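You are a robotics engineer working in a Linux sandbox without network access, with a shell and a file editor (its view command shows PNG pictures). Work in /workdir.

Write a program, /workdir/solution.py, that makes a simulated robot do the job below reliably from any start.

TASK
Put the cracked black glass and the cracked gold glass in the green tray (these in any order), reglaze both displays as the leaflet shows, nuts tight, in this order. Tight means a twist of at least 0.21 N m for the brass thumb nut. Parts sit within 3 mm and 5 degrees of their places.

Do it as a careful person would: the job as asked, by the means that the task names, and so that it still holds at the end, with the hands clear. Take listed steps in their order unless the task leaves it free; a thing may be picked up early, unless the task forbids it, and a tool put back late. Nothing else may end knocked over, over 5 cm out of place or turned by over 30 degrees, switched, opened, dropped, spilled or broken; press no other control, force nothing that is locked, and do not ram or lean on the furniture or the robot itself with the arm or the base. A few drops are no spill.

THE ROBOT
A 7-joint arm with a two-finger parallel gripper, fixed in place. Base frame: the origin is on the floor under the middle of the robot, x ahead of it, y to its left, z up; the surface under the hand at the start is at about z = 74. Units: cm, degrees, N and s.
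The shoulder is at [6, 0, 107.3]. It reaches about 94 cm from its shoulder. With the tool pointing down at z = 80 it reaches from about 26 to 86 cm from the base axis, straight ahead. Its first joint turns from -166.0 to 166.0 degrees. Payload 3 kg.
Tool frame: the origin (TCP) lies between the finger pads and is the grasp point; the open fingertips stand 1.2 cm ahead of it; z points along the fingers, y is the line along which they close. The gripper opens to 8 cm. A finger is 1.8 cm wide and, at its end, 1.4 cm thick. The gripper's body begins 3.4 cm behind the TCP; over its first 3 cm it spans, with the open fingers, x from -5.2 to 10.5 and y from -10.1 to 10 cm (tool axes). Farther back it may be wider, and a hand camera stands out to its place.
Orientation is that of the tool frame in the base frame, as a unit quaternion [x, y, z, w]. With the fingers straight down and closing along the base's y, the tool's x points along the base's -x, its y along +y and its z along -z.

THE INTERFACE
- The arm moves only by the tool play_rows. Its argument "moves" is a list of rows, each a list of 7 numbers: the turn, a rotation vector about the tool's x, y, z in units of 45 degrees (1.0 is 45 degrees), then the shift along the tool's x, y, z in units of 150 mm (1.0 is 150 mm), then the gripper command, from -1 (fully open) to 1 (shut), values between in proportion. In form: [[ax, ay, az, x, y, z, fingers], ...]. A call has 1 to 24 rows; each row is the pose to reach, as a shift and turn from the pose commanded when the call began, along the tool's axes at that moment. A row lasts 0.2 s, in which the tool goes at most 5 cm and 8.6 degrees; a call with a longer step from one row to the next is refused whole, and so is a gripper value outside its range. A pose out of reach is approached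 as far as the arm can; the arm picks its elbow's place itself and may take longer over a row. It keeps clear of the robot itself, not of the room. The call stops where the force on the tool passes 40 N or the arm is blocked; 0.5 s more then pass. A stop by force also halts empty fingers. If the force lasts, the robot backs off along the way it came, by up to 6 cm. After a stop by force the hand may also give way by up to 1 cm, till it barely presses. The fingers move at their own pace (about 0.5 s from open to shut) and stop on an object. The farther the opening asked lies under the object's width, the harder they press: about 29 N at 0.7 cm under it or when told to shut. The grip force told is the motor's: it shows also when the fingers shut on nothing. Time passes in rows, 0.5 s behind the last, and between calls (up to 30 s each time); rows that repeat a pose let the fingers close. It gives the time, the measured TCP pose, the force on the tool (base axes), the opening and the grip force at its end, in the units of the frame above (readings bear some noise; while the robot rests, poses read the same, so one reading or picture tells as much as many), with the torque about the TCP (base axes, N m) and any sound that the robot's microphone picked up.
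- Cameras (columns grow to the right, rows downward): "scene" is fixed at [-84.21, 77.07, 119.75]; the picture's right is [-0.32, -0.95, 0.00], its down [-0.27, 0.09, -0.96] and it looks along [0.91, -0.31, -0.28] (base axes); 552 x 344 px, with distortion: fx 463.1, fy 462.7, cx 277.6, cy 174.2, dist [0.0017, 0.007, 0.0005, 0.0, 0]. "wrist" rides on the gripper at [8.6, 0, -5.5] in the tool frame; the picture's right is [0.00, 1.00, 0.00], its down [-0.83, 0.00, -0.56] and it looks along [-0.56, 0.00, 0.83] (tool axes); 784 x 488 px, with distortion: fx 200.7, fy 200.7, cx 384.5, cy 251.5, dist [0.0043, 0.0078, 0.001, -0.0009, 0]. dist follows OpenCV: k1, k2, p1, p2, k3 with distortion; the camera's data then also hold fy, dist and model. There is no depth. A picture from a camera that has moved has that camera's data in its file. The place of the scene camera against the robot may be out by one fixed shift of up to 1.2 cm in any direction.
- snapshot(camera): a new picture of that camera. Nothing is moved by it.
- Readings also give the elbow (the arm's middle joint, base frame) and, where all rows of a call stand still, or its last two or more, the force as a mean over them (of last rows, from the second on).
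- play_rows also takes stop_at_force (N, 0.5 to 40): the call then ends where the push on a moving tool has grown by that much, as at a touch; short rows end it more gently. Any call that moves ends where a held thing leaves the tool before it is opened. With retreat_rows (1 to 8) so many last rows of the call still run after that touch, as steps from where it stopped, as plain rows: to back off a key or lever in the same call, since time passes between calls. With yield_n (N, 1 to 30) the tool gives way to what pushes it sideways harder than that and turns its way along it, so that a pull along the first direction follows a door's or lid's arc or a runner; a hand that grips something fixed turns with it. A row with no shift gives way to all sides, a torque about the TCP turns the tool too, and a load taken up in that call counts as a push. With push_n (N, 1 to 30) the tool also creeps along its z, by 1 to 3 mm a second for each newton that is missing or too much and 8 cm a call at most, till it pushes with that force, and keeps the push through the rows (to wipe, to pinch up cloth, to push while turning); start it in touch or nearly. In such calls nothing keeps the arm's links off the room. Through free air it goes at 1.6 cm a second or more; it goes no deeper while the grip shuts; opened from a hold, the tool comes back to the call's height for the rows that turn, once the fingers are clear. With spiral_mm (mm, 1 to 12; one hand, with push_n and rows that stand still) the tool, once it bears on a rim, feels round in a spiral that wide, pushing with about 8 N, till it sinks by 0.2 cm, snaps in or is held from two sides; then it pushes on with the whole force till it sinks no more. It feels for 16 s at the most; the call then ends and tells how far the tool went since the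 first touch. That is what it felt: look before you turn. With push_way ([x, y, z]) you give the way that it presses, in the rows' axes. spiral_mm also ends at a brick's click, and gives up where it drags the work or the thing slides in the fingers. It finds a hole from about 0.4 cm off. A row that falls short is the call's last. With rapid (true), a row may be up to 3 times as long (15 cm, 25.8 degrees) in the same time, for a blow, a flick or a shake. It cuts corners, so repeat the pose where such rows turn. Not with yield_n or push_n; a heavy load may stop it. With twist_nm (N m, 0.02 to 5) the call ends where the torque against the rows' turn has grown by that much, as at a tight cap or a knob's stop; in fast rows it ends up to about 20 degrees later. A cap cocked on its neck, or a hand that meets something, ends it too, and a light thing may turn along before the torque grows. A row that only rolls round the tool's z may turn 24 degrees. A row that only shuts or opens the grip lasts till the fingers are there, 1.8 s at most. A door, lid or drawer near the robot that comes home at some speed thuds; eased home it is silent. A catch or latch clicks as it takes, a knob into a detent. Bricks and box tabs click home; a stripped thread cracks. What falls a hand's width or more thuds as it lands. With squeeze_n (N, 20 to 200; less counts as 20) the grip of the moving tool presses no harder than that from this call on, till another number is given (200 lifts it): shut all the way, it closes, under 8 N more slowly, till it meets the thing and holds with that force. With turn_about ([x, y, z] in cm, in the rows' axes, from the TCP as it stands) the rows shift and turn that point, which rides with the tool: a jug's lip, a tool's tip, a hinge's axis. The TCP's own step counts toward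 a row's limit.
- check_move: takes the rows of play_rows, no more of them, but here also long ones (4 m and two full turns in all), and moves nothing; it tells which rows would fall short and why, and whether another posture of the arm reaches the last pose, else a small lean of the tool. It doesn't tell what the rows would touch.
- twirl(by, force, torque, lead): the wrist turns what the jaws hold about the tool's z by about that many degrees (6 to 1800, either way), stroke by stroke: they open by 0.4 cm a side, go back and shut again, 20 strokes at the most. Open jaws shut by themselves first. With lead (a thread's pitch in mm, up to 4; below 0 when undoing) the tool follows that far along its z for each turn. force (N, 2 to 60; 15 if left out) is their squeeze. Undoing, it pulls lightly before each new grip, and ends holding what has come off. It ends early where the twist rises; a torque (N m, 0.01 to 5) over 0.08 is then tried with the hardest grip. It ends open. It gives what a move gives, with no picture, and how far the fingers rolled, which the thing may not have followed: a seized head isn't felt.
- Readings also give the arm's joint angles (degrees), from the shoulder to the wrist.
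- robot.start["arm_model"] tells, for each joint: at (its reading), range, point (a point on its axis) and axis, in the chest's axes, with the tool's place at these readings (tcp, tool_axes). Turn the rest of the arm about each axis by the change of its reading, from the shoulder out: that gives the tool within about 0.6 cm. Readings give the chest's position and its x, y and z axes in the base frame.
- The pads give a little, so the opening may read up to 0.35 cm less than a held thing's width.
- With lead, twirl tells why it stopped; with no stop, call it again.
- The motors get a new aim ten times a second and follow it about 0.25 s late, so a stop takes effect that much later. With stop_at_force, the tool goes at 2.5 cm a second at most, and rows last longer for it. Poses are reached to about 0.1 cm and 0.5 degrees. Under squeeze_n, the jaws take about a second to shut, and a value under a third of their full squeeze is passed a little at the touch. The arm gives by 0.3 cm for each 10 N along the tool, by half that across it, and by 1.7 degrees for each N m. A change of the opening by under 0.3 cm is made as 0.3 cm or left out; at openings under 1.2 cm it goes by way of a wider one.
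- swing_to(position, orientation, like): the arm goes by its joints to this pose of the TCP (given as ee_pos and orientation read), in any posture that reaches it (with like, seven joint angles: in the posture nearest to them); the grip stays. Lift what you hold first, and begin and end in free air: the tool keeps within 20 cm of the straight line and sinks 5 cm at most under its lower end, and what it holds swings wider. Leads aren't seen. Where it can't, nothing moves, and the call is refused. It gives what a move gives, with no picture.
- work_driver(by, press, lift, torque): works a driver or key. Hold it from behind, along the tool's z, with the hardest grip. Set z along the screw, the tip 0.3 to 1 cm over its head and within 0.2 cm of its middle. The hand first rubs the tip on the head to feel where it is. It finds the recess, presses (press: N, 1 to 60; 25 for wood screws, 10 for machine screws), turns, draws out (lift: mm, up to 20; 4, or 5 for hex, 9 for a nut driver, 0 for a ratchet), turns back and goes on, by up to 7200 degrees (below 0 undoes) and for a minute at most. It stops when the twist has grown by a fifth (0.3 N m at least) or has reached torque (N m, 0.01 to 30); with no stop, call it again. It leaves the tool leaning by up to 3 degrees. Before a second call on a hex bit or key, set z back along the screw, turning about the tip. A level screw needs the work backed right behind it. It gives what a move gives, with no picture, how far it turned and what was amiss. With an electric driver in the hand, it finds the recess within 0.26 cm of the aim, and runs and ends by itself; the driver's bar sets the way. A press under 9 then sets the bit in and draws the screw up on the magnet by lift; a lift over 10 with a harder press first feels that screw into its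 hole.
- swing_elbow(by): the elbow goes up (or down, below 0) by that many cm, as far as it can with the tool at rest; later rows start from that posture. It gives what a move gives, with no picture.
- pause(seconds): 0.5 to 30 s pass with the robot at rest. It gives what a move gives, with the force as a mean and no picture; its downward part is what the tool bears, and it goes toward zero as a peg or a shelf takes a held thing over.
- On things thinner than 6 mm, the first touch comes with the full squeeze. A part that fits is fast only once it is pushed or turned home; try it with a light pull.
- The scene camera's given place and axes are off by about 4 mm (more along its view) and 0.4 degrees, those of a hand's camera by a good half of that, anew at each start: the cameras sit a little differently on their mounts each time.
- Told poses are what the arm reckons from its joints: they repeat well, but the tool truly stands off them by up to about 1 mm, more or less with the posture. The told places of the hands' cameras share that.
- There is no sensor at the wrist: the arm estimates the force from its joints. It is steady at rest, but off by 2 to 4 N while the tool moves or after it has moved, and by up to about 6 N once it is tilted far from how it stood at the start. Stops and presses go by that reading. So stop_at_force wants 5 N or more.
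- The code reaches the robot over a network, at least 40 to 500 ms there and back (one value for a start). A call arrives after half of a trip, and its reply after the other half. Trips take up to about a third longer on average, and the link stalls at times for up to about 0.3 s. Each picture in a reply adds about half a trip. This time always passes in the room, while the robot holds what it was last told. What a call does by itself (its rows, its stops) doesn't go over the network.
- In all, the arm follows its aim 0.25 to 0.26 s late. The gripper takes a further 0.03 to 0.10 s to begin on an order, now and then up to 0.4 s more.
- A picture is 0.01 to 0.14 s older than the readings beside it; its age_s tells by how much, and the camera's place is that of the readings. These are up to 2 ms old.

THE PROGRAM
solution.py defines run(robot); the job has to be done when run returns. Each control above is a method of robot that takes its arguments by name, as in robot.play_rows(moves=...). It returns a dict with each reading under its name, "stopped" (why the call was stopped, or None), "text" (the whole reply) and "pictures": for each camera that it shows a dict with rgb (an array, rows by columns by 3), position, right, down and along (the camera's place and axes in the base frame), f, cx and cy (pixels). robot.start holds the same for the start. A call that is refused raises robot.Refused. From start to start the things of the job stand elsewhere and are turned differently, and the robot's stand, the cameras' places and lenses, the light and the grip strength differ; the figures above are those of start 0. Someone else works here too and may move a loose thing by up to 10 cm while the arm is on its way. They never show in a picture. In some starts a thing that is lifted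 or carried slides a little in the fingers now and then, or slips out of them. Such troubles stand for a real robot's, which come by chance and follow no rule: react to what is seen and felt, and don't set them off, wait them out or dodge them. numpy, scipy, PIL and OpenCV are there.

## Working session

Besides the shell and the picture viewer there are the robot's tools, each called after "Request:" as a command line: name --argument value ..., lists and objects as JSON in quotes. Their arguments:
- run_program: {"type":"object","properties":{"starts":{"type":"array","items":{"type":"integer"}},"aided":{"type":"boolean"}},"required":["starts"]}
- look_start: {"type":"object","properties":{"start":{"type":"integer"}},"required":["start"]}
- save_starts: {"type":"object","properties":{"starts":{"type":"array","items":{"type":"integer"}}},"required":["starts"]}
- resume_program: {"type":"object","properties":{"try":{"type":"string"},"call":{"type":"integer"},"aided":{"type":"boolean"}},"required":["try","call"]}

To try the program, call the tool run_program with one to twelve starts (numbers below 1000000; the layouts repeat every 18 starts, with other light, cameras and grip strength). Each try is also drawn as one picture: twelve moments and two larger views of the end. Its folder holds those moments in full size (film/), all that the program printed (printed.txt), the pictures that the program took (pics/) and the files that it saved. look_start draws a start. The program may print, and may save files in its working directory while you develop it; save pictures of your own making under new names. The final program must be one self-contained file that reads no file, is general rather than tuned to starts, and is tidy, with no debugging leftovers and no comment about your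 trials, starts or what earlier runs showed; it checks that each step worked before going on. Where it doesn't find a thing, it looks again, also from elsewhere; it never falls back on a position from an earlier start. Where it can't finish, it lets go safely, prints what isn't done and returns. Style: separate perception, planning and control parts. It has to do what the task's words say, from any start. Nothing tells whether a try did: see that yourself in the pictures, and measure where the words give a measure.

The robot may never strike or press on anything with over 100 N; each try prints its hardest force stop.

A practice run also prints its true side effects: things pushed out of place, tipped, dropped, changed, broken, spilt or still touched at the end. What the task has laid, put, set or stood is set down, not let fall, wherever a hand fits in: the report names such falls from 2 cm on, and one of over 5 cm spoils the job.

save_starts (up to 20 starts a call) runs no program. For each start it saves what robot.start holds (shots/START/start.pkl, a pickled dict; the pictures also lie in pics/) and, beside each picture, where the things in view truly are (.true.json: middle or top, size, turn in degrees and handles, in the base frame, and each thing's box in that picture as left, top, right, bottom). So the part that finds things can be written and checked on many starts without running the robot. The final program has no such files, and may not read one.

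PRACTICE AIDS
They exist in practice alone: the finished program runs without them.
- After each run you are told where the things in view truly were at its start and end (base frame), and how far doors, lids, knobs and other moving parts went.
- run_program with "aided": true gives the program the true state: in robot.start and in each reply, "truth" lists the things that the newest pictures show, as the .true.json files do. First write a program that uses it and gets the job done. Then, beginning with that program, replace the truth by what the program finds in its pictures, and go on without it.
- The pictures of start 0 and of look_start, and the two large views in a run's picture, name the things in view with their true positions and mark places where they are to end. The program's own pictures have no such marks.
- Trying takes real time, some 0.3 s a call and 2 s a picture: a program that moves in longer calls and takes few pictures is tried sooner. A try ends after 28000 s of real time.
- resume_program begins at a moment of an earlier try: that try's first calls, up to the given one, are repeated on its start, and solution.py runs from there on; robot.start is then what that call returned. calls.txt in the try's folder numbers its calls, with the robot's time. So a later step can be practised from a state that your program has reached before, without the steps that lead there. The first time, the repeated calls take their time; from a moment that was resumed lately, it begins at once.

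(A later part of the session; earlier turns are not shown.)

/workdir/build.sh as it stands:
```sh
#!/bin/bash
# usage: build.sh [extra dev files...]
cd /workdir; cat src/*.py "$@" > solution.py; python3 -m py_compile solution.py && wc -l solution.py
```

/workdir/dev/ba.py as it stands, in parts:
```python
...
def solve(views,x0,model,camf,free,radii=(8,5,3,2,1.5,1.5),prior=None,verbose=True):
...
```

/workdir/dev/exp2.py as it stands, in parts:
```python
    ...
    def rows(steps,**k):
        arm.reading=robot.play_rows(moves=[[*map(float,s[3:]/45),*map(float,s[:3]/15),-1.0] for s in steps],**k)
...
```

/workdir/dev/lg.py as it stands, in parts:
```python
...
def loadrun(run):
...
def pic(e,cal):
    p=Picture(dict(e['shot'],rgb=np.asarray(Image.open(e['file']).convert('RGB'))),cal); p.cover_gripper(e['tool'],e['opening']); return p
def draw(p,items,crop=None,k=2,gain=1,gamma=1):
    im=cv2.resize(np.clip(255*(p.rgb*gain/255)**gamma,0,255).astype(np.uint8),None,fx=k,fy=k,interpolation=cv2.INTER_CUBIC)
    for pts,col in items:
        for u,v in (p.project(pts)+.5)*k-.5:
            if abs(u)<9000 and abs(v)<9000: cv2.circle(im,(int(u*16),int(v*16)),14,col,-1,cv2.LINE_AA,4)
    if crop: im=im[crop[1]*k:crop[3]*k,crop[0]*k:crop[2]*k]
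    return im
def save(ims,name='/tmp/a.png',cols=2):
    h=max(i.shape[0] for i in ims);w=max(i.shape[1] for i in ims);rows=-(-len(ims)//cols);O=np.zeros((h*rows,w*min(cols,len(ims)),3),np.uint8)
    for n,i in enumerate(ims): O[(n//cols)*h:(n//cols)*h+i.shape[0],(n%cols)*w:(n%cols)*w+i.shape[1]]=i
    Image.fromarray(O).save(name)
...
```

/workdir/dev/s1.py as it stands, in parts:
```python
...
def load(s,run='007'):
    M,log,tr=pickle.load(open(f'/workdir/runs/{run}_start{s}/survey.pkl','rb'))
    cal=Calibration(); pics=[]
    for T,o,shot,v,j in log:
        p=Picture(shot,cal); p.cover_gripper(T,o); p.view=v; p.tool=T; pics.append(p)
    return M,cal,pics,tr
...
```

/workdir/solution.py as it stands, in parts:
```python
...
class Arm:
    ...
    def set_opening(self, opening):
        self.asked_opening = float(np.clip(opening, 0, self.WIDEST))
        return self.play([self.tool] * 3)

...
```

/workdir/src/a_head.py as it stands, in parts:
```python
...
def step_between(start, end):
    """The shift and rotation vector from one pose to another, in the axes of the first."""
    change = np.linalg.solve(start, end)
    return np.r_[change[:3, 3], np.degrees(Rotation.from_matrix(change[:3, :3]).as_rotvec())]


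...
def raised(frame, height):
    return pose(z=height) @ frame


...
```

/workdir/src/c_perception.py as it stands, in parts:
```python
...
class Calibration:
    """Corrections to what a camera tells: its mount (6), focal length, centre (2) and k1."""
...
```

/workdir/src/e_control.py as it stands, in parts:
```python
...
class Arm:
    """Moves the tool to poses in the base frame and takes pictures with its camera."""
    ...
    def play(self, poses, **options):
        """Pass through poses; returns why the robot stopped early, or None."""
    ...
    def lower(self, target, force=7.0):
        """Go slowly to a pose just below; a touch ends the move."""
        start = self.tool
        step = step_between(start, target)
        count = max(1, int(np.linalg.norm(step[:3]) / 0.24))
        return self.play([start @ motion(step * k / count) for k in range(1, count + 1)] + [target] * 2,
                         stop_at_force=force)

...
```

```bash
cd /workdir && grep -E "^[a-z]|down|seat|after|off goal|over1|over2.5" runs/011_start9/printed.txt | cut -c1-150 | tail -82
```

```text
   down [ 0.01 -0.02  0.02  0.16 -0.3   0.05]: stop=None w=7.18 gf=0.1 F=[-1.3, -0.6, 2.0]
   over1.0 [ 0.01  0.03 -0.03 -0.08  0.17  0.21] 0.73 0.78 | vs truth [-0.07 -0.01  0.04  0.36]
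   seat [-0.01 -0.04 -0.12  0.06 -0.17  0.19]: stop=None w=5.7 gf=28.4 F=[-0.8, 0.1, 4.7]
   seated [ 0.   -0.03  0.02 -0.35 -0.16 -0.38] 0.72 0.77 | vs truth [ 0.01  0.05  0.12 -0.02]
   off goal [ 0.03 -0.01  0.48 -0.18 -0.22 -0.57]
   after [ 0.02 -0.03  0.16  0.8   1.36 -0.09] 0.56 1.0 | truth [ 0.11 -0.03  0.16 -0.55]
cracked black glass at [-28.19 -11.52   0.69]
   down [-0.04  0.05 -0.04  0.1   0.14 -0.2 ]: stop=None w=7.18 gf=0.1 F=[-1.1, 0.0, 1.7]
   over1.0 [ 0.02  0.03  0.01  0.82 -0.56 -0.13] 0.76 0.78 | vs truth [-0.05  0.03  0.09  0.43]
   seat [ 0.02  0.02 -0.08  0.08  0.08  0.11]: stop=None w=5.7 gf=28.4 F=[-0.1, -0.3, 3.6]
   seated [-0.04 -0.02 -0.05 -0.35  0.4   0.15] 0.85 0.77 | vs truth [-0.01 -0.05  0.02 -0.42]
   off goal [-0.07 -0.04  0.58 -0.43  0.33  0.04]
   after [-0.04 -0.02  0.28  0.39  1.96 -0.02] 0.94 1.0 | truth [ 0.07 -0.04  0.16  0.45]
bare display at [-27.8  -13.12   0.49]
   down [-0.01  0.01 -0.    0.04 -0.31 -0.51]: stop=None w=6.8 gf=0.0 F=[-0.7, -0.1, 3.1]
   over1.0 [ 0.02  0.   -0.02  0.01  0.25  0.09] 0.89 0.72 | vs truth [-0.07  0.01  0.06 -0.07]
   seat [ 0.06 -0.03  0.02 -0.21 -0.09  0.11]: stop=None w=5.28 gf=28.4 F=[0.0, -0.3, 3.4]
   seated [-0.01 -0.01  0.04 -0.03 -0.01  0.02] 0.97 0.72 | vs truth [-0.01 -0.01  0.04 -0.05]
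   off goal [ 0.01 -0.06  0.04  0.06  0.21 -0.09]
   after [ 0.01 -0.09  0.    0.23  0.07 -0.13] 0.94 1.0 | truth [ 0.01 -0.05  0.01 -0.04]
bare display at [-18.89 -10.93   0.49]
   down [-0.08 -0.02 -0.08  0.46  0.08 -0.23]: stop=None w=6.8 gf=0.1 F=[-0.6, -0.5, 3.5]
   over1.0 [-0.01  0.   -0.05 -0.04 -0.16  0.03] 1.0 0.73 | vs truth [ 0.    0.05  0.06 -0.05]
   seat [ 0.   -0.01  0.01 -0.14 -0.02  0.09]: stop=None w=5.28 gf=28.8 F=[-0.7, 0.5, 2.1]
   seated [0.04 0.01 0.03 0.01 0.01 0.01] 0.98 0.72 | vs truth [-0.07  0.05  0.04 -0.04]
   off goal [ 0.05  0.01  0.05  0.03  0.15 -0.08]
   after [ 0.05 -0.02  0.01  0.41 -0.15 -0.11] 0.97 1.0 | truth [ 0.11 -0.04  0.01 -0.04]
black guide bar at [ -1.   -17.24  -2.01]
   down [ 0.04 -0.06  0.07  0.24  0.06  0.04]: stop=None w=3.8 gf=0.1 F=[-0.4, -0.7, 1.2]
   over1.5 [-0.04 -0.    0.    0.45 -0.16  0.06] 0.69 0.81 | vs truth [-0.05  0.03  0.18  0.18]
   seat [ 0.02  0.01 -0.02  0.14  0.32 -0.14]: stop=None w=2.32 gf=29.1 F=[-0.3, -0.3, 2.5]
   seated [ 0.04  0.02 -0.01 -0.26  0.01  0.07] 0.55 0.81 | vs truth [-0.1   0.07  0.06  0.25]
   off goal [ 0.01  0.03  0.04 -0.4   0.32  0.21]
   after [ 0.04  0.04 -0.    0.43 -0.07  0.06] 0.81 1.0 | truth [ 0.11 -0.05 -0.01 -0.04]
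black guide bar at [-0.77 15.66 -2.01]
   down [ 0.03 -0.03 -0.05  0.06 -0.11  0.03]: stop=None w=3.84 gf=0.1 F=[0.7, -1.0, 2.0]
   over1.5 [-0.   -0.04 -0.02 -0.48 -0.06 -0.  ] 0.5 0.81 | vs truth [ 0.05 -0.09  0.01  0.19]
   seat [-0.01 -0.02 -0.   -0.19  0.28 -0.15]: stop=None w=2.32 gf=28.0 F=[-1.0, -0.3, 2.6]
   seated [-0.03 -0.04 -0.03 -0.1   0.11 -0.1 ] 0.58 0.81 | vs truth [-0.01 -0.1   0.01  0.09]
   off goal [-0.03 -0.06  0.    0.09  0.39  0.05]
   after [-0.01 -0.04 -0.04 -0.08  0.06 -0.02] 0.79 1.0 | truth [-0.02  0.05 -0.01 -0.04]
new white glass at [20.71 -9.36  0.49]
   down [ 0.01 -0.01  0.01 -0.11  0.11  0.21]: stop=None w=7.26 gf=0.0 F=[-0.2, -0.3, 3.0]
   over1.0 [ 0.01  0.    0.03  0.09  0.04 -0.07] 0.88 0.79 | vs truth [ 0.01  0.03 -0.03  0.35]
   seat [-0.11  0.07 -0.25  0.15  0.03  0.15]: stop=stopped in row 5: the force on the tool changed by as much a w=5.7 gf=28.2 F=[-2.1, -0.5, 1.3]
   seated [ 0.01 -0.02  0.09 -3.06  0.51  0.14] 0.94 0.78 | vs truth [0.02 0.03 0.37 0.03]
   off goal [-0.06  0.08  0.37 -3.09  0.37 -0.01]
   after [-0.09  0.09  0.36 -2.12  2.04 -0.05] 0.92 1.0 | truth [-0.09  0.05  0.01 -0.04]
new white glass at [29.91 -8.97  0.49]
   down [ 0.07 -0.07  0.03  0.23  0.13 -0.22]: stop=None w=7.18 gf=0.0 F=[-0.9, 0.5, 2.5]
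   over1.0 [ 0.    0.02 -0.02 -0.1  -0.02 -0.1 ] 0.85 0.79 | vs truth [-0.02  0.06  0.06 -0.12]
   seat [-0.    0.01 -0.04 -0.33 -0.1   0.17]: stop=None w=5.7 gf=28.1 F=[0.0, -1.3, 3.9]
   seated [ 0.02 -0.01 -0.   -0.02 -0.22 -0.02] 0.86 0.79 | vs truth [-0.02  0.04  0.05 -0.14]
   off goal [-0.01 -0.    0.06  0.07  0.12 -0.19]
   after [-0.02  0.01  0.05  0.23  0.14 -0.21] 0.96 1.0 | truth [ 0.01 -0.04  0.01 -0.04]
orange press pad at [-39.69  -7.82   0.49]
   down [-0.   -0.05 -0.06 -0.03 -0.22  0.08]: stop=None w=6.99 gf=0.0 F=[0.2, -0.1, 2.0]
   over1.0 [ 0.03 -0.01  0.02  0.13 -0.02 -0.03] 1.0 0.73 | vs truth [-0.03  0.02 -0.    0.27]
   seat [-0.01 -0.02 -0.25 -0.38  0.57  0.23]: stop=None w=5.47 gf=29.2 F=[-1.1, -0.2, 8.6]
   seated [-0.03  0.03  0.04 -0.74  0.16  0.05] 1.0 0.73 | vs truth [-0.05  0.08  0.1  -0.14]
   off goal [-0.03  0.03  0.5  -1.31  0.55 -0.18]
   after [-0.04  0.05  0.32 -2.35  1.2  -0.27] 1.0 1.0 | truth [ 0.01  0.05  0.01 -0.04]
orange press pad at [-42.58  10.09   0.49]
   down [0.04 0.   0.01 0.   0.   0.02]: stop=None w=6.99 gf=0.1 F=[-0.5, 0.1, 3.7]
   over1.0 [-0.02 -0.05 -0.02 -0.09  0.06 -0.06] 1.0 0.74 | vs truth [-0.03 -0.01  0.02  0.46]
   seat [ 0.05 -0.   -0.02 -0.03 -0.2   0.04]: stop=None w=5.47 gf=27.9 F=[-0.6, 0.5, 3.8]
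   seated [0.04 0.03 0.   0.01 0.21 0.11] 1.0 0.73 | vs truth [ 0.06 -0.06  0.01  0.11]
   off goal [ 0.04  0.08  0.21 -0.19  0.19  0.07]
   after [ 0.03  0.08 -0.01 -0.32 -0.1   0.15] 1.0 1.0 | truth [-0.01  0.14  0.01 -0.04]
clear press plate at [29.22  7.63 -2.01]
   down [-0.07 -0.02  0.01  0.29 -0.03 -0.06]: stop=None w=4.1 gf=0.0 F=[-1.0, 0.0, 3.0]
   over2.5 [-0.03 -0.03 -0.04 -0.07  0.14 -0.03] 0.76 0.77 | vs truth [-0.05 -0.17 -0.02 -0.06]
   seat [-0.05 -0.03 -0.57 -0.65 -0.38 -0.25]: stop=stopped in row 10: the force on the tool changed by as much  w=2.77 gf=32.1 F=[-1.2, -0.8, 0.6]
   seated [ 0.03  0.01  0.03 -0.15 -0.29  0.21] 0.78 0.77 | vs truth [ 0.07 -0.09  0.19 -0.49]
   off goal [ 0.06 -0.04  0.62 -0.16 -1.04  0.47]
   after [ 0.07 -0.06  0.28  2.77 -0.09  0.07] 0.83 0.87 | truth [ 0.09 -0.05  0.04 -0.04]
brass thumb nut at [ 38.81 -10.37  -2.01]
   down [ 0.    0.02 -0.01  0.23 -0.04 -0.11]: stop=None w=4.29 gf=0.0 F=[-0.8, -0.7, 3.3]
   over1.0 [-0.02 -0.02 -0.06 -0.07  0.07 -0.  ] 0.72 0.72 | vs truth [-0.14 -0.1  -0.06  0.91]
   seat [-0.01 -0.02  0.02 -0.   -0.1  -0.23]: stop=None w=2.93 gf=30.3 F=[-1.5, -1.5, 2.0]
   seated [ 0.02 -0.    0.04  0.22 -0.22  0.  ] 0.69 0.72 | vs truth [-0.06 -0.01  0.03  0.27]
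   off goal [-0.01  0.01  0.17  0.17 -0.14  0.22]
```

```bash
cd /workdir && cat > /tmp/t.py <<'EOF'
exec(open('/workdir/dev/lg.py').read())
M,cal,E=loadrun('011')
print(E[20]['shot'])
R=[np.linalg.solve(e['tool'],pic(e,cal).told) for e in E]
D=np.array([step_between(R[0],r) for r in R]); D-=D.mean(0)
np.set_printoptions(precision=3)
print(D.std(0),abs(D).max(0)); print(D[20:30])
EOF
python3 /tmp/t.py; cat runs/011_start9/pics/$(ls runs/011_start9/pics | sed -n 41p); python3 -c "
import pickle
d=pickle.load(open('/workdir/shots/4/start.pkl','rb')); print({k:v for k,v in d.items() if k not in('pictures','text','truth')})"
```

```text
{'position': array([58.96, 39.31, 85.12]), 'right': array([0.38, 0.93, 0.  ]), 'down': array([ 0.77, -0.32,  0.55]), 'along': array([ 0.51, -0.21, -0.84]), 'f': 200.7, 'cx': 384.5, 'cy': 251.5, 'fy': 200.7, 'dist': array([ 0.  ,  0.01,  0.  , -0.  ,  0.  ]), 'model': 'radial', 'age_s': 0.04}
[0.017 0.015 0.017 0.045 0.049 0.041] [0.045 0.037 0.056 0.099 0.104 0.109]
[[ 0.013 -0.016  0.05  -0.026  0.082 -0.034]
 [ 0.019 -0.01   0.004 -0.078 -0.02   0.024]
 [-0.008 -0.012  0.003 -0.079  0.035 -0.056]
 [-0.012 -0.008  0.006 -0.087 -0.026  0.041]
 [ 0.001  0.02  -0.02   0.014  0.059 -0.057]
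 [ 0.018  0.014 -0.035  0.018  0.008 -0.001]
 [-0.002 -0.001 -0.005 -0.039 -0.017 -0.014]
 [ 0.027 -0.02   0.016  0.041  0.055  0.012]
 [ 0.01   0.009 -0.01  -0.008 -0.05  -0.042]
 [-0.002 -0.01  -0.008  0.029  0.023  0.06 ]]
{"position": [59.0, 39.33, 81.68], "right": [0.3856, 0.9227, 0.003], "down": [0.7709, -0.324, 0.5484], "along": [0.507, -0.2091, -0.8362], "f": 200.7, "cx": 384.5, "cy": 251.5, "fy": 200.7, "dist": [0.0043, 0.0078, 0.001, -0.0009, 0], "model": "radial", "age_s": 0.032}{'stopped': None, 't': 0.0, 'ee_pos': [41.3, 37.75, 99.28], 'orientation': [0.0, 1.0, 0.0, 0.0], 'wrist_force': [0.0, 0.0, 0.0], 'ft_torque': [0.0, 0.0, 0.0], 'grip_width': 8.01, 'gripper_force': 0.1, 'joint angles': [45.5, 0.4, 1.4, 130.5, 0.0, 49.2, 46.9], 'elbow': [11.8, 6.19, 138.81], 'chest position': [0.02, -0.01, 107.29], 'chest axes': [[1.0, 0.0, 0.0], [0.0, 1.0, 0.0], [0.0, 0.0, 1.0]], 'arm_model': {'at': [45.48, 0.38, 1.42, 130.45, 0.0, 49.18, 46.91], 'range': [[-164.0, 164.0], [-99.0, 99.0], [-164.0, 164.0], [6.0, 174.0], [-164.0, 164.0], [-33.0, 179.0], [-209.0, 119.0]], 'point': [[6.0, 0.0, 0.0], [6.0, 0.0, 0.0], [6.15, 0.15, 31.6], [11.79, 6.17, 31.54], [35.32, 31.33, 12.68], [35.32, 31.33, 12.68], [41.33, 37.75, 1.97]], 'axis': [[0.0, 0.0, 1.0], [-0.7131, 0.7011, 0.0], [0.0047, 0.0048, 1.0], [-0.7302, 0.6833, 0.0002], [0.5168, 0.5525, -0.6539], [-0.7302, 0.6832, 0.0001], [-0.0003, -0.0002, -1.0]], 'slides': [False, False, False, False, False, False, False], 'tcp': [41.32, 37.75, -8.03], 'tool_axes': [[-1.0, 0.0001, 0.0003], [0.0001, 1.0, -0.0002], [-0.0003, -0.0002, -1.0]]}}
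```

```bash
cd /workdir && cat > /tmp/t.py <<'EOF'
exec(open('/workdir/dev/lg.py').read())
M,cal,E=loadrun('011')
ims=[]
L=lambda s:[e for e in E if e['label']==s]
for e in (L('bare display over1.0')[1],L('new white glass over1.0')[0],L('clear press plate over2.5')[0],L('clear press plate after')[0],L('brass thumb nut over1.0')[0],L('brass thumb nut hover1.8')[0]):
    ims.append(draw(pic(e,cal),[],(130,20,640,400),2,1,.8)[::1])
save([cv2.resize(i,None,fx=.75,fy=.75,interpolation=cv2.INTER_AREA) for i in ims],cols=2)
EOF
python3 /tmp/t.py
cat > dev/exp3.py <<'EOF'

np.set_printoptions(precision=2,suppress=True,linewidth=170)
def run(robot):
    class R: pass
    arm=Arm.__new__(Arm); arm.robot=robot; arm.reading=robot.start; arm.asked_opening=2.1; arm.calibration=Calibration()
    print(robot.start.keys())
    def say(t):
        r=arm.reading; print(t,r['stopped'],r['ee_pos'],r['wrist_force'],r['ft_torque'],r['grip_width'],r['joint angles'][6],{k:v for k,v in r.items() if k not in ('stopped','t','ee_pos','orientation','wrist_force','ft_torque','grip_width','gripper_force','joint angles','elbow','chest position','chest axes','text','truth','pictures','arm_model')},[(t['centre'],t['yaw'],t['tilt']) for t in r.get('truth',[]) if 'nut' in t['name']][:1])
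    arm.reading=robot.pause(seconds=.5); say('start')
    arm.lower(raised(arm.tool,-.75),6); say('lower')
    robot.snapshot(camera='wrist')
    arm.play([arm.tool]*6,push_n=5); say('push')
    robot.snapshot(camera='wrist')
    for i in range(3):
        arm.reading=robot.twirl(by=720,force=15,torque=.05,lead=1.25); say('twirl'); print(arm.reading['text'][:500])
        print([(t['centre'],t['yaw'],t['tilt']) for t in robot.snapshot(camera='wrist')['truth'] if 'nut' in t['name']])
EOF
./build.sh dev/exp3.py
```

```text
603 solution.py
```

View /tmp/a.png

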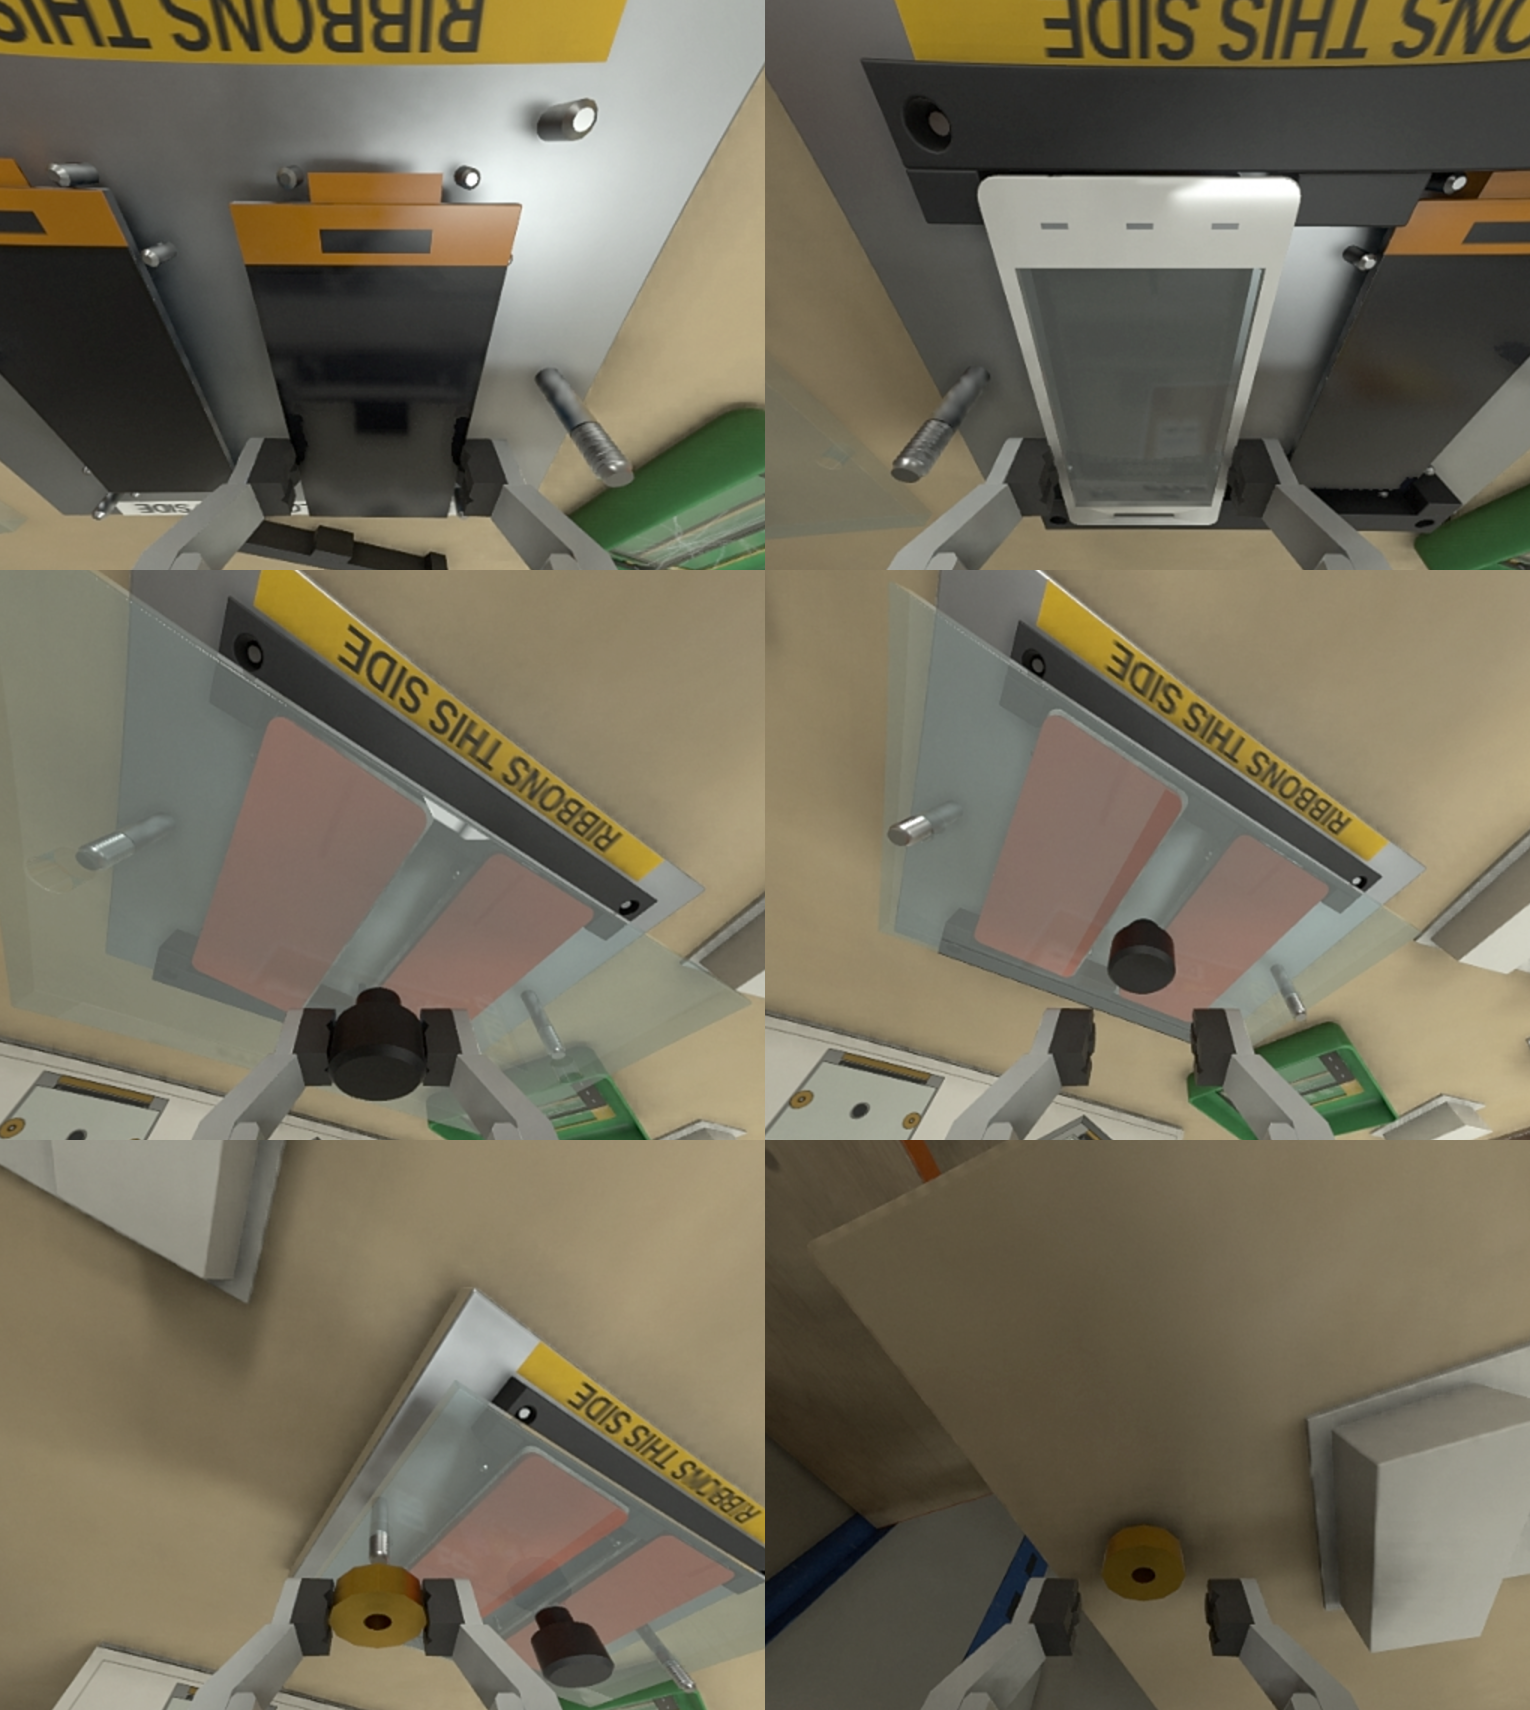

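Request:
resume_program --try "011_start9" --call 408 --aided true

```text
start 9: the program ran to its end; ended at 824 s after 11 calls; force stops 0; side effects: none; picture: runs/012_start9/film.png
truly, at the start (base frame, cm): cracked black glass middle [40.0, 39.3, 76.8], turned -76.0 degrees; scrap top [64.1, 35.3, 74.4], turned -112.0 degrees; cracked gold glass middle [42.1, 30.3, 76.8], turned -76.0 degrees; bare display middle [38.4, 38.9, 76.6], turned -76.0 degrees; new white glass middle [42.2, -9.6, 76.6], turned -88.0 degrees; orange press pad middle [43.7, 50.8, 76.7], turned -105.0 degrees; black guide bar middle [67.2, 11.9, 74.7], turned -116.0 degrees; bare display middle [40.6, 30.0, 76.6], turned -76.0 degrees; new white glass middle [42.6, -18.8, 76.6], turned -88.0 degrees; orange press pad middle [61.6, 53.7, 76.7], turned -79.0 degrees; black guide bar middle [34.3, 12.1, 74.7], turned -88.0 degrees; clear press plate middle [59.2, -18.1, 75.7], turned 96.0 degrees; brass thumb nut middle [41.2, -27.7, 74.7], turned 131.0 degrees; brass thumb nut middle [32.2, -14.3, 74.7], turned 80.0 degrees; bonding mould middle [51.5, 11.1, 76.8], turned -90.0 degrees; display rest middle [39.5, 34.4, 75.2], turned -76.0 degrees
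truly, at the end (base frame, cm): cracked black glass middle [63.5, 33.7, 74.7], turned -112.0 degrees; scrap top [64.1, 35.2, 74.4], turned -113.0 degrees; cracked gold glass middle [64.9, 37.0, 74.5], turned -113.0 degrees; bare display middle [51.4, 6.9, 76.7], turned -90.0 degrees; new white glass middle [51.4, 7.0, 77.3], turned -91.0 degrees; orange press pad middle [51.3, 7.0, 77.6], turned -91.0 degrees; black guide bar middle [57.9, 11.1, 76.7], turned -90.0 degrees; bare display middle [51.5, 15.2, 76.7], turned -90.0 degrees; new white glass middle [51.5, 15.2, 76.9], turned -90.0 degrees; orange press pad middle [51.4, 15.3, 77.2], turned 90.0 degrees; black guide bar middle [45.1, 11.1, 76.7], turned 90.0 degrees; clear press plate middle [51.6, 11.0, 79.6], turned 90.0 degrees; brass thumb nut middle [51.5, 1.3, 79.4], turned 74.0 degrees; brass thumb nut middle [32.2, -14.3, 74.7], turned 80.0 degrees; bonding mould middle [51.5, 11.1, 76.8], turned -90.0 degrees; new glass rest middle [42.4, -14.2, 75.2], turned -88.0 degrees
ow a turn about the tool's z of": [190.0, -220.0], 'stopped in row 5': "the force on the tool changed by as much as was asked; the commanded pose now lies on the row's line, as far along as the tool got"} [([51.5, 1.3, 79.8], 180.0, 0)]
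push None [51.52, 1.33, 80.57] [-2.0, -1.3, 6.4] [0.2, -0.01, 0.0] 2.93 -19.3 {'mean force': [-1.95, -0.82, 4.91], "joints allow a turn about the tool's z of": [190.0, -220.0]} [([51.5, 1.3, 79.8], 180.0, 0)]
twirl None [51.51, 1.3, 80.48] [-0.2, -0.8, 1.9] [0.14, 0.05, 0.08] 4.56 18.1 {'mean force': [-0.63, -0.64, 1.99], 'fingers rolled': 412.0, 'strokes': 9} [([51.5, 1.3, 79.6], 129.0, 0)]
t: 682.4
ee_pos: [51.51, 1.3, 80.48]
orientation: [0.175, 0.985, 0.0, -0.01]
wrist_force: [-0.2, -0.8, 1.9]
mean force: [-0.63, -0.64, 1.99]
ft_torque: [0.14, 0.05, 0.08]
grip_width: 4.56
gripper_force: 0.0
joint angles: [7.4, 17.0, -4.9, 144.5, 4.9, 19.7, 18.1]
elbow: [23.0, 1.52, 135.09]
chest position: [-0.0, -0.01, 107.31]
chest axes: [[1.0, 0.0, 0.0], [0.0, 1.0, 0.0], [0.0, 0.0, 1.0]]
fingers rolled: 412.0
strokes: 9
[([51.5, 1.3, 79.6], 129.0, 0), ([32.2, -14.3, 74.7], 80.0, 0)]
twirl None [51.52, 1.33, 80.3] [-1.4, -0.8, 1.3] [0.02, -0.09, -0.05] 4.56 -78.9 {'mean force': [-1.45, -0.51, 1.44], 'fingers rolled': 419.0, 'strokes': 10} [([51.5, 1.3, 79.5], 53.0, 0)]
t: 758.0
ee_pos: [51.52, 1.33, 80.3]
orientation: [-0.667, 0.745, 0.007, -0.01]
wrist_force: [-1.4, -0.8, 1.3]
mean force: [-1.45, -0.51, 1.44]
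ft_torque: [0.02, -0.09, -0.05]
grip_width: 4.56
gripper_force: 0.1
joint angles: [-3.2, 17.3, 4.2, 144.2, -4.1, 20.0, -78.9]
elbow: [23.29, -0.39, 134.99]
chest position: [-0.0, -0.01, 107.31]
chest axes: [[1.0, 0.0, 0.0], [0.0, 1.0, 0.0], [0.0, 0.0, 1.0]]
fingers rolled: 419.0
strokes: 10
[([51.5, 1.3, 79.5], 53.0, 0), ([32.2, -14.3, 74.7], 80.0, 0)]
twirl None [51.52, 1.29, 80.25] [-1.5, -0.1, 2.1] [0.02, -0.09, -0.08] 4.56 -120.2 {'mean force': [-1.54, -0.1, 2.26], 'fingers rolled': 340.0, 'strokes': 8} [([51.5, 1.3, 79.4], 74.0, 0)]
t: 823.3
ee_pos: [51.52, 1.29, 80.25]
orientation: [0.932, -0.362, -0.015, 0.005]
wrist_force: [-1.5, -0.1, 2.1]
mean force: [-1.54, -0.1, 2.26]
ft_torque: [0.02, -0.09, -0.08]
grip_width: 4.56
gripper_force: 0.1
joint angles: [-27.1, 19.6, 24.9, 143.3, -21.9, 22.1, -120.2]
elbow: [23.3, -4.9, 134.51]
chest position: [-0.0, -0.01, 107.31]
chest axes: [[1.0, 0.0, 0.0], [0.0, 1.0, 0.0], [0.0, 0.0, 1.0]]
fingers rolled: 340.0
strokes: 8
[([51.5, 1.3, 79.4], 74.0, 0), ([32.2, -14.3, 74.7], 80.0, 0)]
```

```bash
cd /workdir && ls -l --time-style=full-iso runs/011_start9/pics | awk '{print $7,$9}' | sed -n '2p;4p;$p'; ls -l --time-style=full-iso runs/012_start9/pics runs/012_start9/solution.py solution.py| awk '{print $7,$9}'; cat runs/012_start9/calls.txt | tail -12; head -c 1500 runs/012_start9/printed.txt
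cat > dev/exp3.py <<'EOF'

np.set_printoptions(precision=2,suppress=True,linewidth=170)
def run(robot):
    arm=Arm.__new__(Arm); arm.robot=robot; arm.reading=robot.start; arm.asked_opening=2.1; arm.calibration=Calibration()
    def say(t):
        r=arm.reading; print(t,r['t'],(r['stopped'] or '')[:150],r['ee_pos'],r['wrist_force'],r['ft_torque'],r['grip_width'],r['joint angles'][6],[(t['centre'],t['yaw'],t['tilt']) for t in r.get('truth',[]) if 'nut' in t['name']][:1])
    arm.reading=robot.pause(seconds=.5); say('start')
    arm.lower(raised(arm.tool,-.75),6); say('lower')
    arm.play([arm.tool]*6,push_n=5); say('push')
    C=arm.tool
    def turn(by,lead=0,step=22,**k):
        n=int(np.ceil(abs(by)/step)); rows=[[0,0,by*i/n/45,0,0,lead*by*i/n/360/15,1-arm.asked_opening/4] for i in range(1,n+1)]
        arm.reading=robot.play_rows(moves=rows+rows[-1:],**k); return arm.reading['stopped']
    print(arm.reading["joints allow a turn about the tool's z of"])
    turn(60,.125); say('first')
    for i in range(14):
        arm.set_opening(4.4); turn(-180); arm.set_opening(2.1); say(' grip')
        st=turn(180,.125,twist_nm=.15); say('turn')
        if st: break
    arm.reading=robot.pause(seconds=.5); say('pause')
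    arm.reading=robot.twirl(by=360,force=15,torque=.32,lead=1.25); say('twirl'); print(arm.reading['text'][-400:])
    for tw in (.25,.3):
        arm.set_opening(2.1); say('grip'); arm.reading=robot.pause(seconds=.5); say('pause')
        for i in range(6): turn(1.0,step=1); say('  +1')
        arm.set_opening(4.4); say('open')
    robot.snapshot(camera='wrist')
EOF
./build.sh dev/exp3.py
```

```text
00:00:00.000000000 000_scene.json
00:00:00.000000000 000_wrist.json
00:00:00.000000000 456_wrist.png
02:35:18.196094397 runs/012_start9/solution.py
02:35:07.317904485 solution.py
 
 
 
00:00:00.000000000 460_wrist.json
00:00:00.000000000 460_wrist.png
00:00:00.000000000 462_wrist.json
00:00:00.000000000 462_wrist.png
00:00:00.000000000 465_wrist.json
00:00:00.000000000 465_wrist.png
00:00:00.000000000 468_wrist.json
00:00:00.000000000 468_wrist.png
00:00:00.000000000 471_wrist.json
00:00:00.000000000 471_wrist.png
408 611.1 s play_rows
409 612.2 s pause
410 613.9 s play_rows
411 614.0 s snapshot
412 616.0 s play_rows
413 616.1 s snapshot
414 682.4 s twirl
415 682.6 s snapshot
416 758.0 s twirl
417 758.1 s snapshot
418 823.3 s twirl
419 823.5 s snapshot
dict_keys(['stopped', 'text', 't', 'ee_pos', 'orientation', 'wrist_force', 'mean force', 'ft_torque', 'grip_width', 'gripper_force', 'joint angles', 'elbow', "joints allow a turn about the tool's z of", 'chest position', 'chest axes', 'truth', 'pictures', 'arm_model'])
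start None [51.54, 1.33, 81.37] [-1.6, -1.2, 2.0] [0.14, -0.07, -0.11] 2.93 -20.2 {'mean force': [-1.6, -1.4, 1.97]} [([51.5, 1.3, 80.6], 180.0, 0)]
lower stopped in row 5: the force on the tool changed by as much as was asked; the commanded pose now lies on the row's line, as far along as the tool got [51.52, 1.33, 80.57] [-1.3, 0.2, 0.7] [0.18, -0.02, 0.0] 2.93 -19.3 {'mean force': [-0.91, -0.54, 0.72], "joints allow a turn about the tool's z of": [190.0, -220.0], 'stopped in row 5': "the force on the tool changed by as much as was asked; the commanded pose now lies on the row's line, as far along as the tool got"} [([51.5, 1.3, 79.8], 180.0, 0)]
push None [51.52, 1.33, 80.57] [-2.0, -1.3, 6.4] [0.2, -0.01, 0.0] 2.93 -19.3 {'mean force': [-1.95, -0.82, 4.91], "joints allow a turn about the tool's z of": [190.0, -220.0]} [([51.5, 1.3, 79.8], 180.0, 0)]
twirl None [51.51, 1.3, 80.48] [-0.2, -0.8, 1.9] [0.14, 0.05, 0.08] 4.56 18.1 {'mean force': [-0.63, -0.64, 1.99], 'fingers rolled': 412.0, 'strokes': 9} [([51.5, 1.3, 79.6], 129.0, 0)]
t: 682.4
ee_pos: [51.51, 1.3, 80.48]
orientation: [0.175, 0.985, 0.0, -0.01]
wrist_force: [-0.2, -0.8, 1.9]
mean force: [-0.63, -0.64, 1.99]
ft_torque: [0.14, 0.05, 0.08]
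grip_wi613 solution.py
```

Request:
resume_program --try "011_start9" --call 408 --aided true

```text
start 9: the program ran to its end; ended at 666 s after 29 calls; force stops 0; side effects: none; picture: runs/013_start9/film.png
truly, at the start (base frame, cm): cracked black glass middle [40.0, 39.3, 76.8], turned -76.0 degrees; scrap top [64.1, 35.3, 74.4], turned -112.0 degrees; cracked gold glass middle [42.1, 30.3, 76.8], turned -76.0 degrees; bare display middle [38.4, 38.9, 76.6], turned -76.0 degrees; new white glass middle [42.2, -9.6, 76.6], turned -88.0 degrees; orange press pad middle [43.7, 50.8, 76.7], turned -105.0 degrees; black guide bar middle [67.2, 11.9, 74.7], turned -116.0 degrees; bare display middle [40.6, 30.0, 76.6], turned -76.0 degrees; new white glass middle [42.6, -18.8, 76.6], turned -88.0 degrees; orange press pad middle [61.6, 53.7, 76.7], turned -79.0 degrees; black guide bar middle [34.3, 12.1, 74.7], turned -88.0 degrees; clear press plate middle [59.2, -18.1, 75.7], turned 96.0 degrees; brass thumb nut middle [41.2, -27.7, 74.7], turned 131.0 degrees; brass thumb nut middle [32.2, -14.3, 74.7], turned 80.0 degrees; bonding mould middle [51.5, 11.1, 76.8], turned -90.0 degrees; display rest middle [39.5, 34.4, 75.2], turned -76.0 degrees
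truly, at the end (base frame, cm): cracked black glass middle [63.5, 33.7, 74.7], turned -112.0 degrees; scrap top [64.1, 35.2, 74.4], turned -113.0 degrees; cracked gold glass middle [64.9, 37.0, 74.5], turned -113.0 degrees; bare display middle [51.4, 6.9, 76.7], turned -90.0 degrees; new white glass middle [51.5, 6.9, 77.3], turned -91.0 degrees; orange press pad middle [51.4, 6.8, 77.6], turned -91.0 degrees; black guide bar middle [57.9, 11.1, 76.7], turned -90.0 degrees; new white glass middle [51.5, 15.2, 76.9], turned -90.0 degrees; orange press pad middle [51.4, 15.3, 77.2], turned 90.0 degrees; black guide bar middle [45.1, 11.1, 76.7], turned 90.0 degrees; clear press plate middle [51.6, 11.0, 79.5], turned 90.0 degrees; brass thumb nut middle [51.5, 1.3, 79.6], turned 72.0 degrees; brass thumb nut middle [32.2, -14.3, 74.7], turned 80.0 degrees; bonding mould middle [51.5, 11.1, 76.8], turned -90.0 degrees; new glass rest middle [42.4, -14.2, 75.2], turned -88.0 degrees; leaflet middle [86.2, 10.2, 87.3], turned -93.0 degrees
, -0.8, 2.2] [0.07, -0.15, -0.11] 4.56 52.3 [([51.5, 1.3, 79.6], 83.0, 0)]
5]
orientation: [0.548, 0.837, -0.004, -0.002]
wrist_force: [-1.4, -0.8, 2.2]
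mean force: [-1.35, -0.73, 2.06]
ft_torque: [0.07, -0.15, -0.11]
grip_width: 4.56
gripper_force: 0.0
joint angles: [28.7, 19.1, -23.3, 144.1, 21.7, 20.1, 52.3]
elbow: [22.91, 5.5, 134.71]
chest position: [-0.0, -0.01, 107.31]
chest axes: [[1.0, 0.0, 0.0], [0.0, 1.0, 0.0], [0.0, 0.0, 1.0]]
fingers rolled: 360.0
strokes: 3
grip 646.1  [51.51, 1.24, 80.35] [-1.4, -0.6, 2.1] [0.05, -0.15, -0.11] 2.93 52.3 [([51.5, 1.3, 79.6], 83.0, 0)]
pause 647.3  [51.51, 1.24, 80.35] [-1.3, -0.7, 1.9] [0.06, -0.14, -0.11] 2.93 52.3 [([51.5, 1.3, 79.6], 83.0, 0)]
  +1 648.3  [51.51, 1.24, 80.35] [-1.1, -0.7, 1.8] [-0.07, -0.07, -0.05] 2.93 53.0 [([51.5, 1.3, 79.6], 83.0, 0)]
  +1 649.4  [51.51, 1.23, 80.35] [-1.6, -0.3, 1.6] [-0.07, -0.08, -0.11] 2.93 53.8 [([51.5, 1.3, 79.6], 82.0, 0)]
  +1 650.5  [51.51, 1.23, 80.35] [-0.8, -0.7, 2.3] [0.05, -0.04, 0.01] 2.93 54.6 [([51.5, 1.3, 79.6], 81.0, 0)]
  +1 651.5  [51.51, 1.23, 80.35] [-1.4, -0.6, 2.4] [0.01, -0.08, -0.06] 2.93 55.5 [([51.5, 1.3, 79.6], 80.0, 0)]
  +1 652.6  [51.51, 1.23, 80.35] [-1.2, -0.8, 1.6] [0.13, 0.05, -0.13] 2.93 56.3 [([51.5, 1.3, 79.6], 79.0, 0)]
  +1 653.6  [51.51, 1.23, 80.35] [-1.2, -1.1, 2.3] [0.19, 0.04, -0.04] 2.93 57.4 [([51.5, 1.3, 79.6], 77.0, 0)]
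open 655.1  [51.51, 1.23, 80.35] [-1.0, -1.3, 2.4] [0.18, 0.05, -0.05] 4.45 57.4 [([51.5, 1.3, 79.6], 77.0, 0)]
grip 656.6  [51.51, 1.23, 80.35] [-1.0, -1.4, 2.4] [0.19, 0.05, -0.05] 2.96 57.4 [([51.5, 1.3, 79.6], 77.0, 0)]
pause 657.8  [51.51, 1.23, 80.35] [-1.0, -1.3, 2.2] [0.18, 0.05, -0.05] 2.96 57.4 [([51.5, 1.3, 79.6], 77.0, 0)]
  +1 658.8  [51.51, 1.23, 80.35] [-1.1, -0.1, 1.2] [0.08, -0.1, -0.03] 2.96 58.2 [([51.5, 1.3, 79.6], 76.0, 0)]
  +1 659.9  [51.5, 1.23, 80.35] [-1.0, 0.9, 1.1] [-0.05, -0.04, -0.02] 2.96 59.1 [([51.5, 1.3, 79.6], 75.0, 0)]
  +1 660.9  [51.5, 1.23, 80.35] [-1.2, -0.3, 1.8] [-0.01, -0.15, -0.04] 2.96 59.9 [([51.5, 1.3, 79.6], 74.0, 0)]
  +1 662.0  [51.5, 1.23, 80.35] [-0.7, -0.8, 2.3] [0.03, -0.05, -0.08] 2.96 60.7 [([51.5, 1.3, 79.6], 74.0, 0)]
  +1 663.1  [51.5, 1.23, 80.35] [-1.5, -0.7, 2.1] [0.13, -0.14, -0.03] 2.96 61.6 [([51.5, 1.3, 79.6], 73.0, 0)]
  +1 664.1  [51.5, 1.23, 80.35] [-1.8, -0.9, 1.8] [0.17, -0.11, 0.05] 2.96 62.4 [([51.5, 1.3, 79.6], 72.0, 0)]
open 665.6  [51.5, 1.23, 80.35] [-1.9, -0.7, 1.9] [0.17, -0.12, 0.02] 4.45 62.4 [([51.5, 1.3, 79.6], 72.0, 0)]
```

```bash
cd /workdir; cut -c1-260 runs/013_start9/printed.txt
```

```text
start 612.2  [51.54, 1.33, 81.37] [-1.6, -1.2, 2.0] [0.14, -0.07, -0.11] 2.93 -20.2 [([51.5, 1.3, 80.6], 180.0, 0)]
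lower 613.9 stopped in row 5: the force on the tool changed by as much as was asked; the commanded pose now lies on the row's line, as far along as the tool got [51.52, 1.33, 80.57] [-1.3, 0.2, 0.7] [0.18, -0.02, 0.0] 2.93 -19.3 [([51.5, 1.3, 79.8], 180.0, 0)]
push 615.7  [51.52, 1.33, 80.57] [-2.0, -1.0, 6.4] [0.17, 0.01, 0.0] 2.93 -19.3 [([51.5, 1.3, 79.8], 180.0, 0)]
[190.0, -220.0]
first 617.2  [51.52, 1.3, 80.55] [-1.2, 0.1, 5.6] [-0.03, -0.11, 0.07] 2.93 32.9 [([51.5, 1.3, 79.8], 120.0, 0)]
 grip 622.8  [51.51, 1.29, 80.47] [-1.0, -1.1, 2.5] [0.23, 0.01, -0.1] 2.96 -124.8 [([51.5, 1.3, 79.8], 120.0, 0)]
turn 624.0 stopped in row 3: the torque grew by the amount asked; the commanded pose is now the measured one [51.52, 1.3, 80.45] [-1.8, -0.8, 2.1] [0.0, -0.11, 0.04] 2.96 -93.4 [([51.5, 1.3, 79.7], 83.0, 0)]
pause 625.2  [51.52, 1.3, 80.45] [-1.6, -1.3, 1.9] [0.0, -0.13, 0.02] 2.96 -93.4 [([51.5, 1.3, 79.7], 83.0, 0)]
twirl 644.6  [51.52, 1.24, 80.35] [-1.4, -0.8, 2.2] [0.07, -0.15, -0.11] 4.56 52.3 [([51.5, 1.3, 79.6], 83.0, 0)]
5]
orientation: [0.548, 0.837, -0.004, -0.002]
wrist_force: [-1.4, -0.8, 2.2]
mean force: [-1.35, -0.73, 2.06]
ft_torque: [0.07, -0.15, -0.11]
grip_width: 4.56
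gripper_force: 0.0
joint angles: [28.7, 19.1, -23.3, 144.1, 21.7, 20.1, 52.3]
elbow: [22.91, 5.5, 134.71]
chest position: [-0.0, -0.01, 107.31]
chest axes: [[1.0, 0.0, 0.0], [0.0, 1.0, 0.0], [0.0, 0.0, 1.0]]
fingers rolled: 360.0
strokes: 3
grip 646.1  [51.51, 1.24, 80.35] [-1.4, -0.6, 2.1] [0.05, -0.15, -0.11] 2.93 52.3 [([51.5, 1.3, 79.6], 83.0, 0)]
pause 647.3  [51.51, 1.24, 80.35] [-1.3, -0.7, 1.9] [0.06, -0.14, -0.11] 2.93 52.3 [([51.5, 1.3, 79.6], 83.0, 0)]
  +1 648.3  [51.51, 1.24, 80.35] [-1.1, -0.7, 1.8] [-0.07, -0.07, -0.05] 2.93 53.0 [([51.5, 1.3, 79.6], 83.0, 0)]
  +1 649.4  [51.51, 1.23, 80.35] [-1.6, -0.3, 1.6] [-0.07, -0.08, -0.11] 2.93 53.8 [([51.5, 1.3, 79.6], 82.0, 0)]
  +1 650.5  [51.51, 1.23, 80.35] [-0.8, -0.7, 2.3] [0.05, -0.04, 0.01] 2.93 54.6 [([51.5, 1.3, 79.6], 81.0, 0)]
  +1 651.5  [51.51, 1.23, 80.35] [-1.4, -0.6, 2.4] [0.01, -0.08, -0.06] 2.93 55.5 [([51.5, 1.3, 79.6], 80.0, 0)]
  +1 652.6  [51.51, 1.23, 80.35] [-1.2, -0.8, 1.6] [0.13, 0.05, -0.13] 2.93 56.3 [([51.5, 1.3, 79.6], 79.0, 0)]
  +1 653.6  [51.51, 1.23, 80.35] [-1.2, -1.1, 2.3] [0.19, 0.04, -0.04] 2.93 57.4 [([51.5, 1.3, 79.6], 77.0, 0)]
open 655.1  [51.51, 1.23, 80.35] [-1.0, -1.3, 2.4] [0.18, 0.05, -0.05] 4.45 57.4 [([51.5, 1.3, 79.6], 77.0, 0)]
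grip 656.6  [51.51, 1.23, 80.35] [-1.0, -1.4, 2.4] [0.19, 0.05, -0.05] 2.96 57.4 [([51.5, 1.3, 79.6], 77.0, 0)]
pause 657.8  [51.51, 1.23, 80.35] [-1.0, -1.3, 2.2] [0.18, 0.05, -0.05] 2.96 57.4 [([51.5, 1.3, 79.6], 77.0, 0)]
  +1 658.8  [51.51, 1.23, 80.35] [-1.1, -0.1, 1.2] [0.08, -0.1, -0.03] 2.96 58.2 [([51.5, 1.3, 79.6], 76.0, 0)]
  +1 659.9  [51.5, 1.23, 80.35] [-1.0, 0.9, 1.1] [-0.05, -0.04, -0.02] 2.96 59.1 [([51.5, 1.3, 79.6], 75.0, 0)]
  +1 660.9  [51.5, 1.23, 80.35] [-1.2, -0.3, 1.8] [-0.01, -0.15, -0.04] 2.96 59.9 [([51.5, 1.3, 79.6], 74.0, 0)]
  +1 662.0  [51.5, 1.23, 80.35] [-0.7, -0.8, 2.3] [0.03, -0.05, -0.08] 2.96 60.7 [([51.5, 1.3, 79.6], 74.0, 0)]
  +1 663.1  [51.5, 1.23, 80.35] [-1.5, -0.7, 2.1] [0.13, -0.14, -0.03] 2.96 61.6 [([51.5, 1.3, 79.6], 73.0, 0)]
  +1 664.1  [51.5, 1.23, 80.35] [-1.8, -0.9, 1.8] [0.17, -0.11, 0.05] 2.96 62.4 [([51.5, 1.3, 79.6], 72.0, 0)]
open 665.6  [51.5, 1.23, 80.35] [-1.9, -0.7, 1.9] [0.17, -0.12, 0.02] 4.45 62.4 [([51.5, 1.3, 79.6], 72.0, 0)]
```

```bash
cd /workdir && python3 - <<'EOF'
p=open('dev/exp3.py').read()
p=p[:p.index('    print(arm.reading["joints allow')]
p=p.replace("r['ee_pos'],r['wrist_force'],r['ft_torque']","r['ee_pos'][2],r['wrist_force'],r['ft_torque'][2]")
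p+='''    for i in range(4):
        arm.reading=robot.twirl(by=1800,force=15,torque=.35,lead=1.25); say('twirl'); t=arm.reading['text']; print(t[t.index('fingers rolled'):])
        if arm.reading['stopped'] or len(t[t.index('fingers rolled'):])>45: break
    robot.snapshot(camera='wrist')
    arm.set_opening(0); say('grip')
    for i in range(22):
        turn(2.0,step=1); say('  +2')
    arm.set_opening(4.4); say('open')
    robot.snapshot(camera='wrist')
    print('.'*1500)
'''
open('dev/exp3.py','w').write(p)
EOF
./build.sh dev/exp3.py
```

```text
610 solution.py
```

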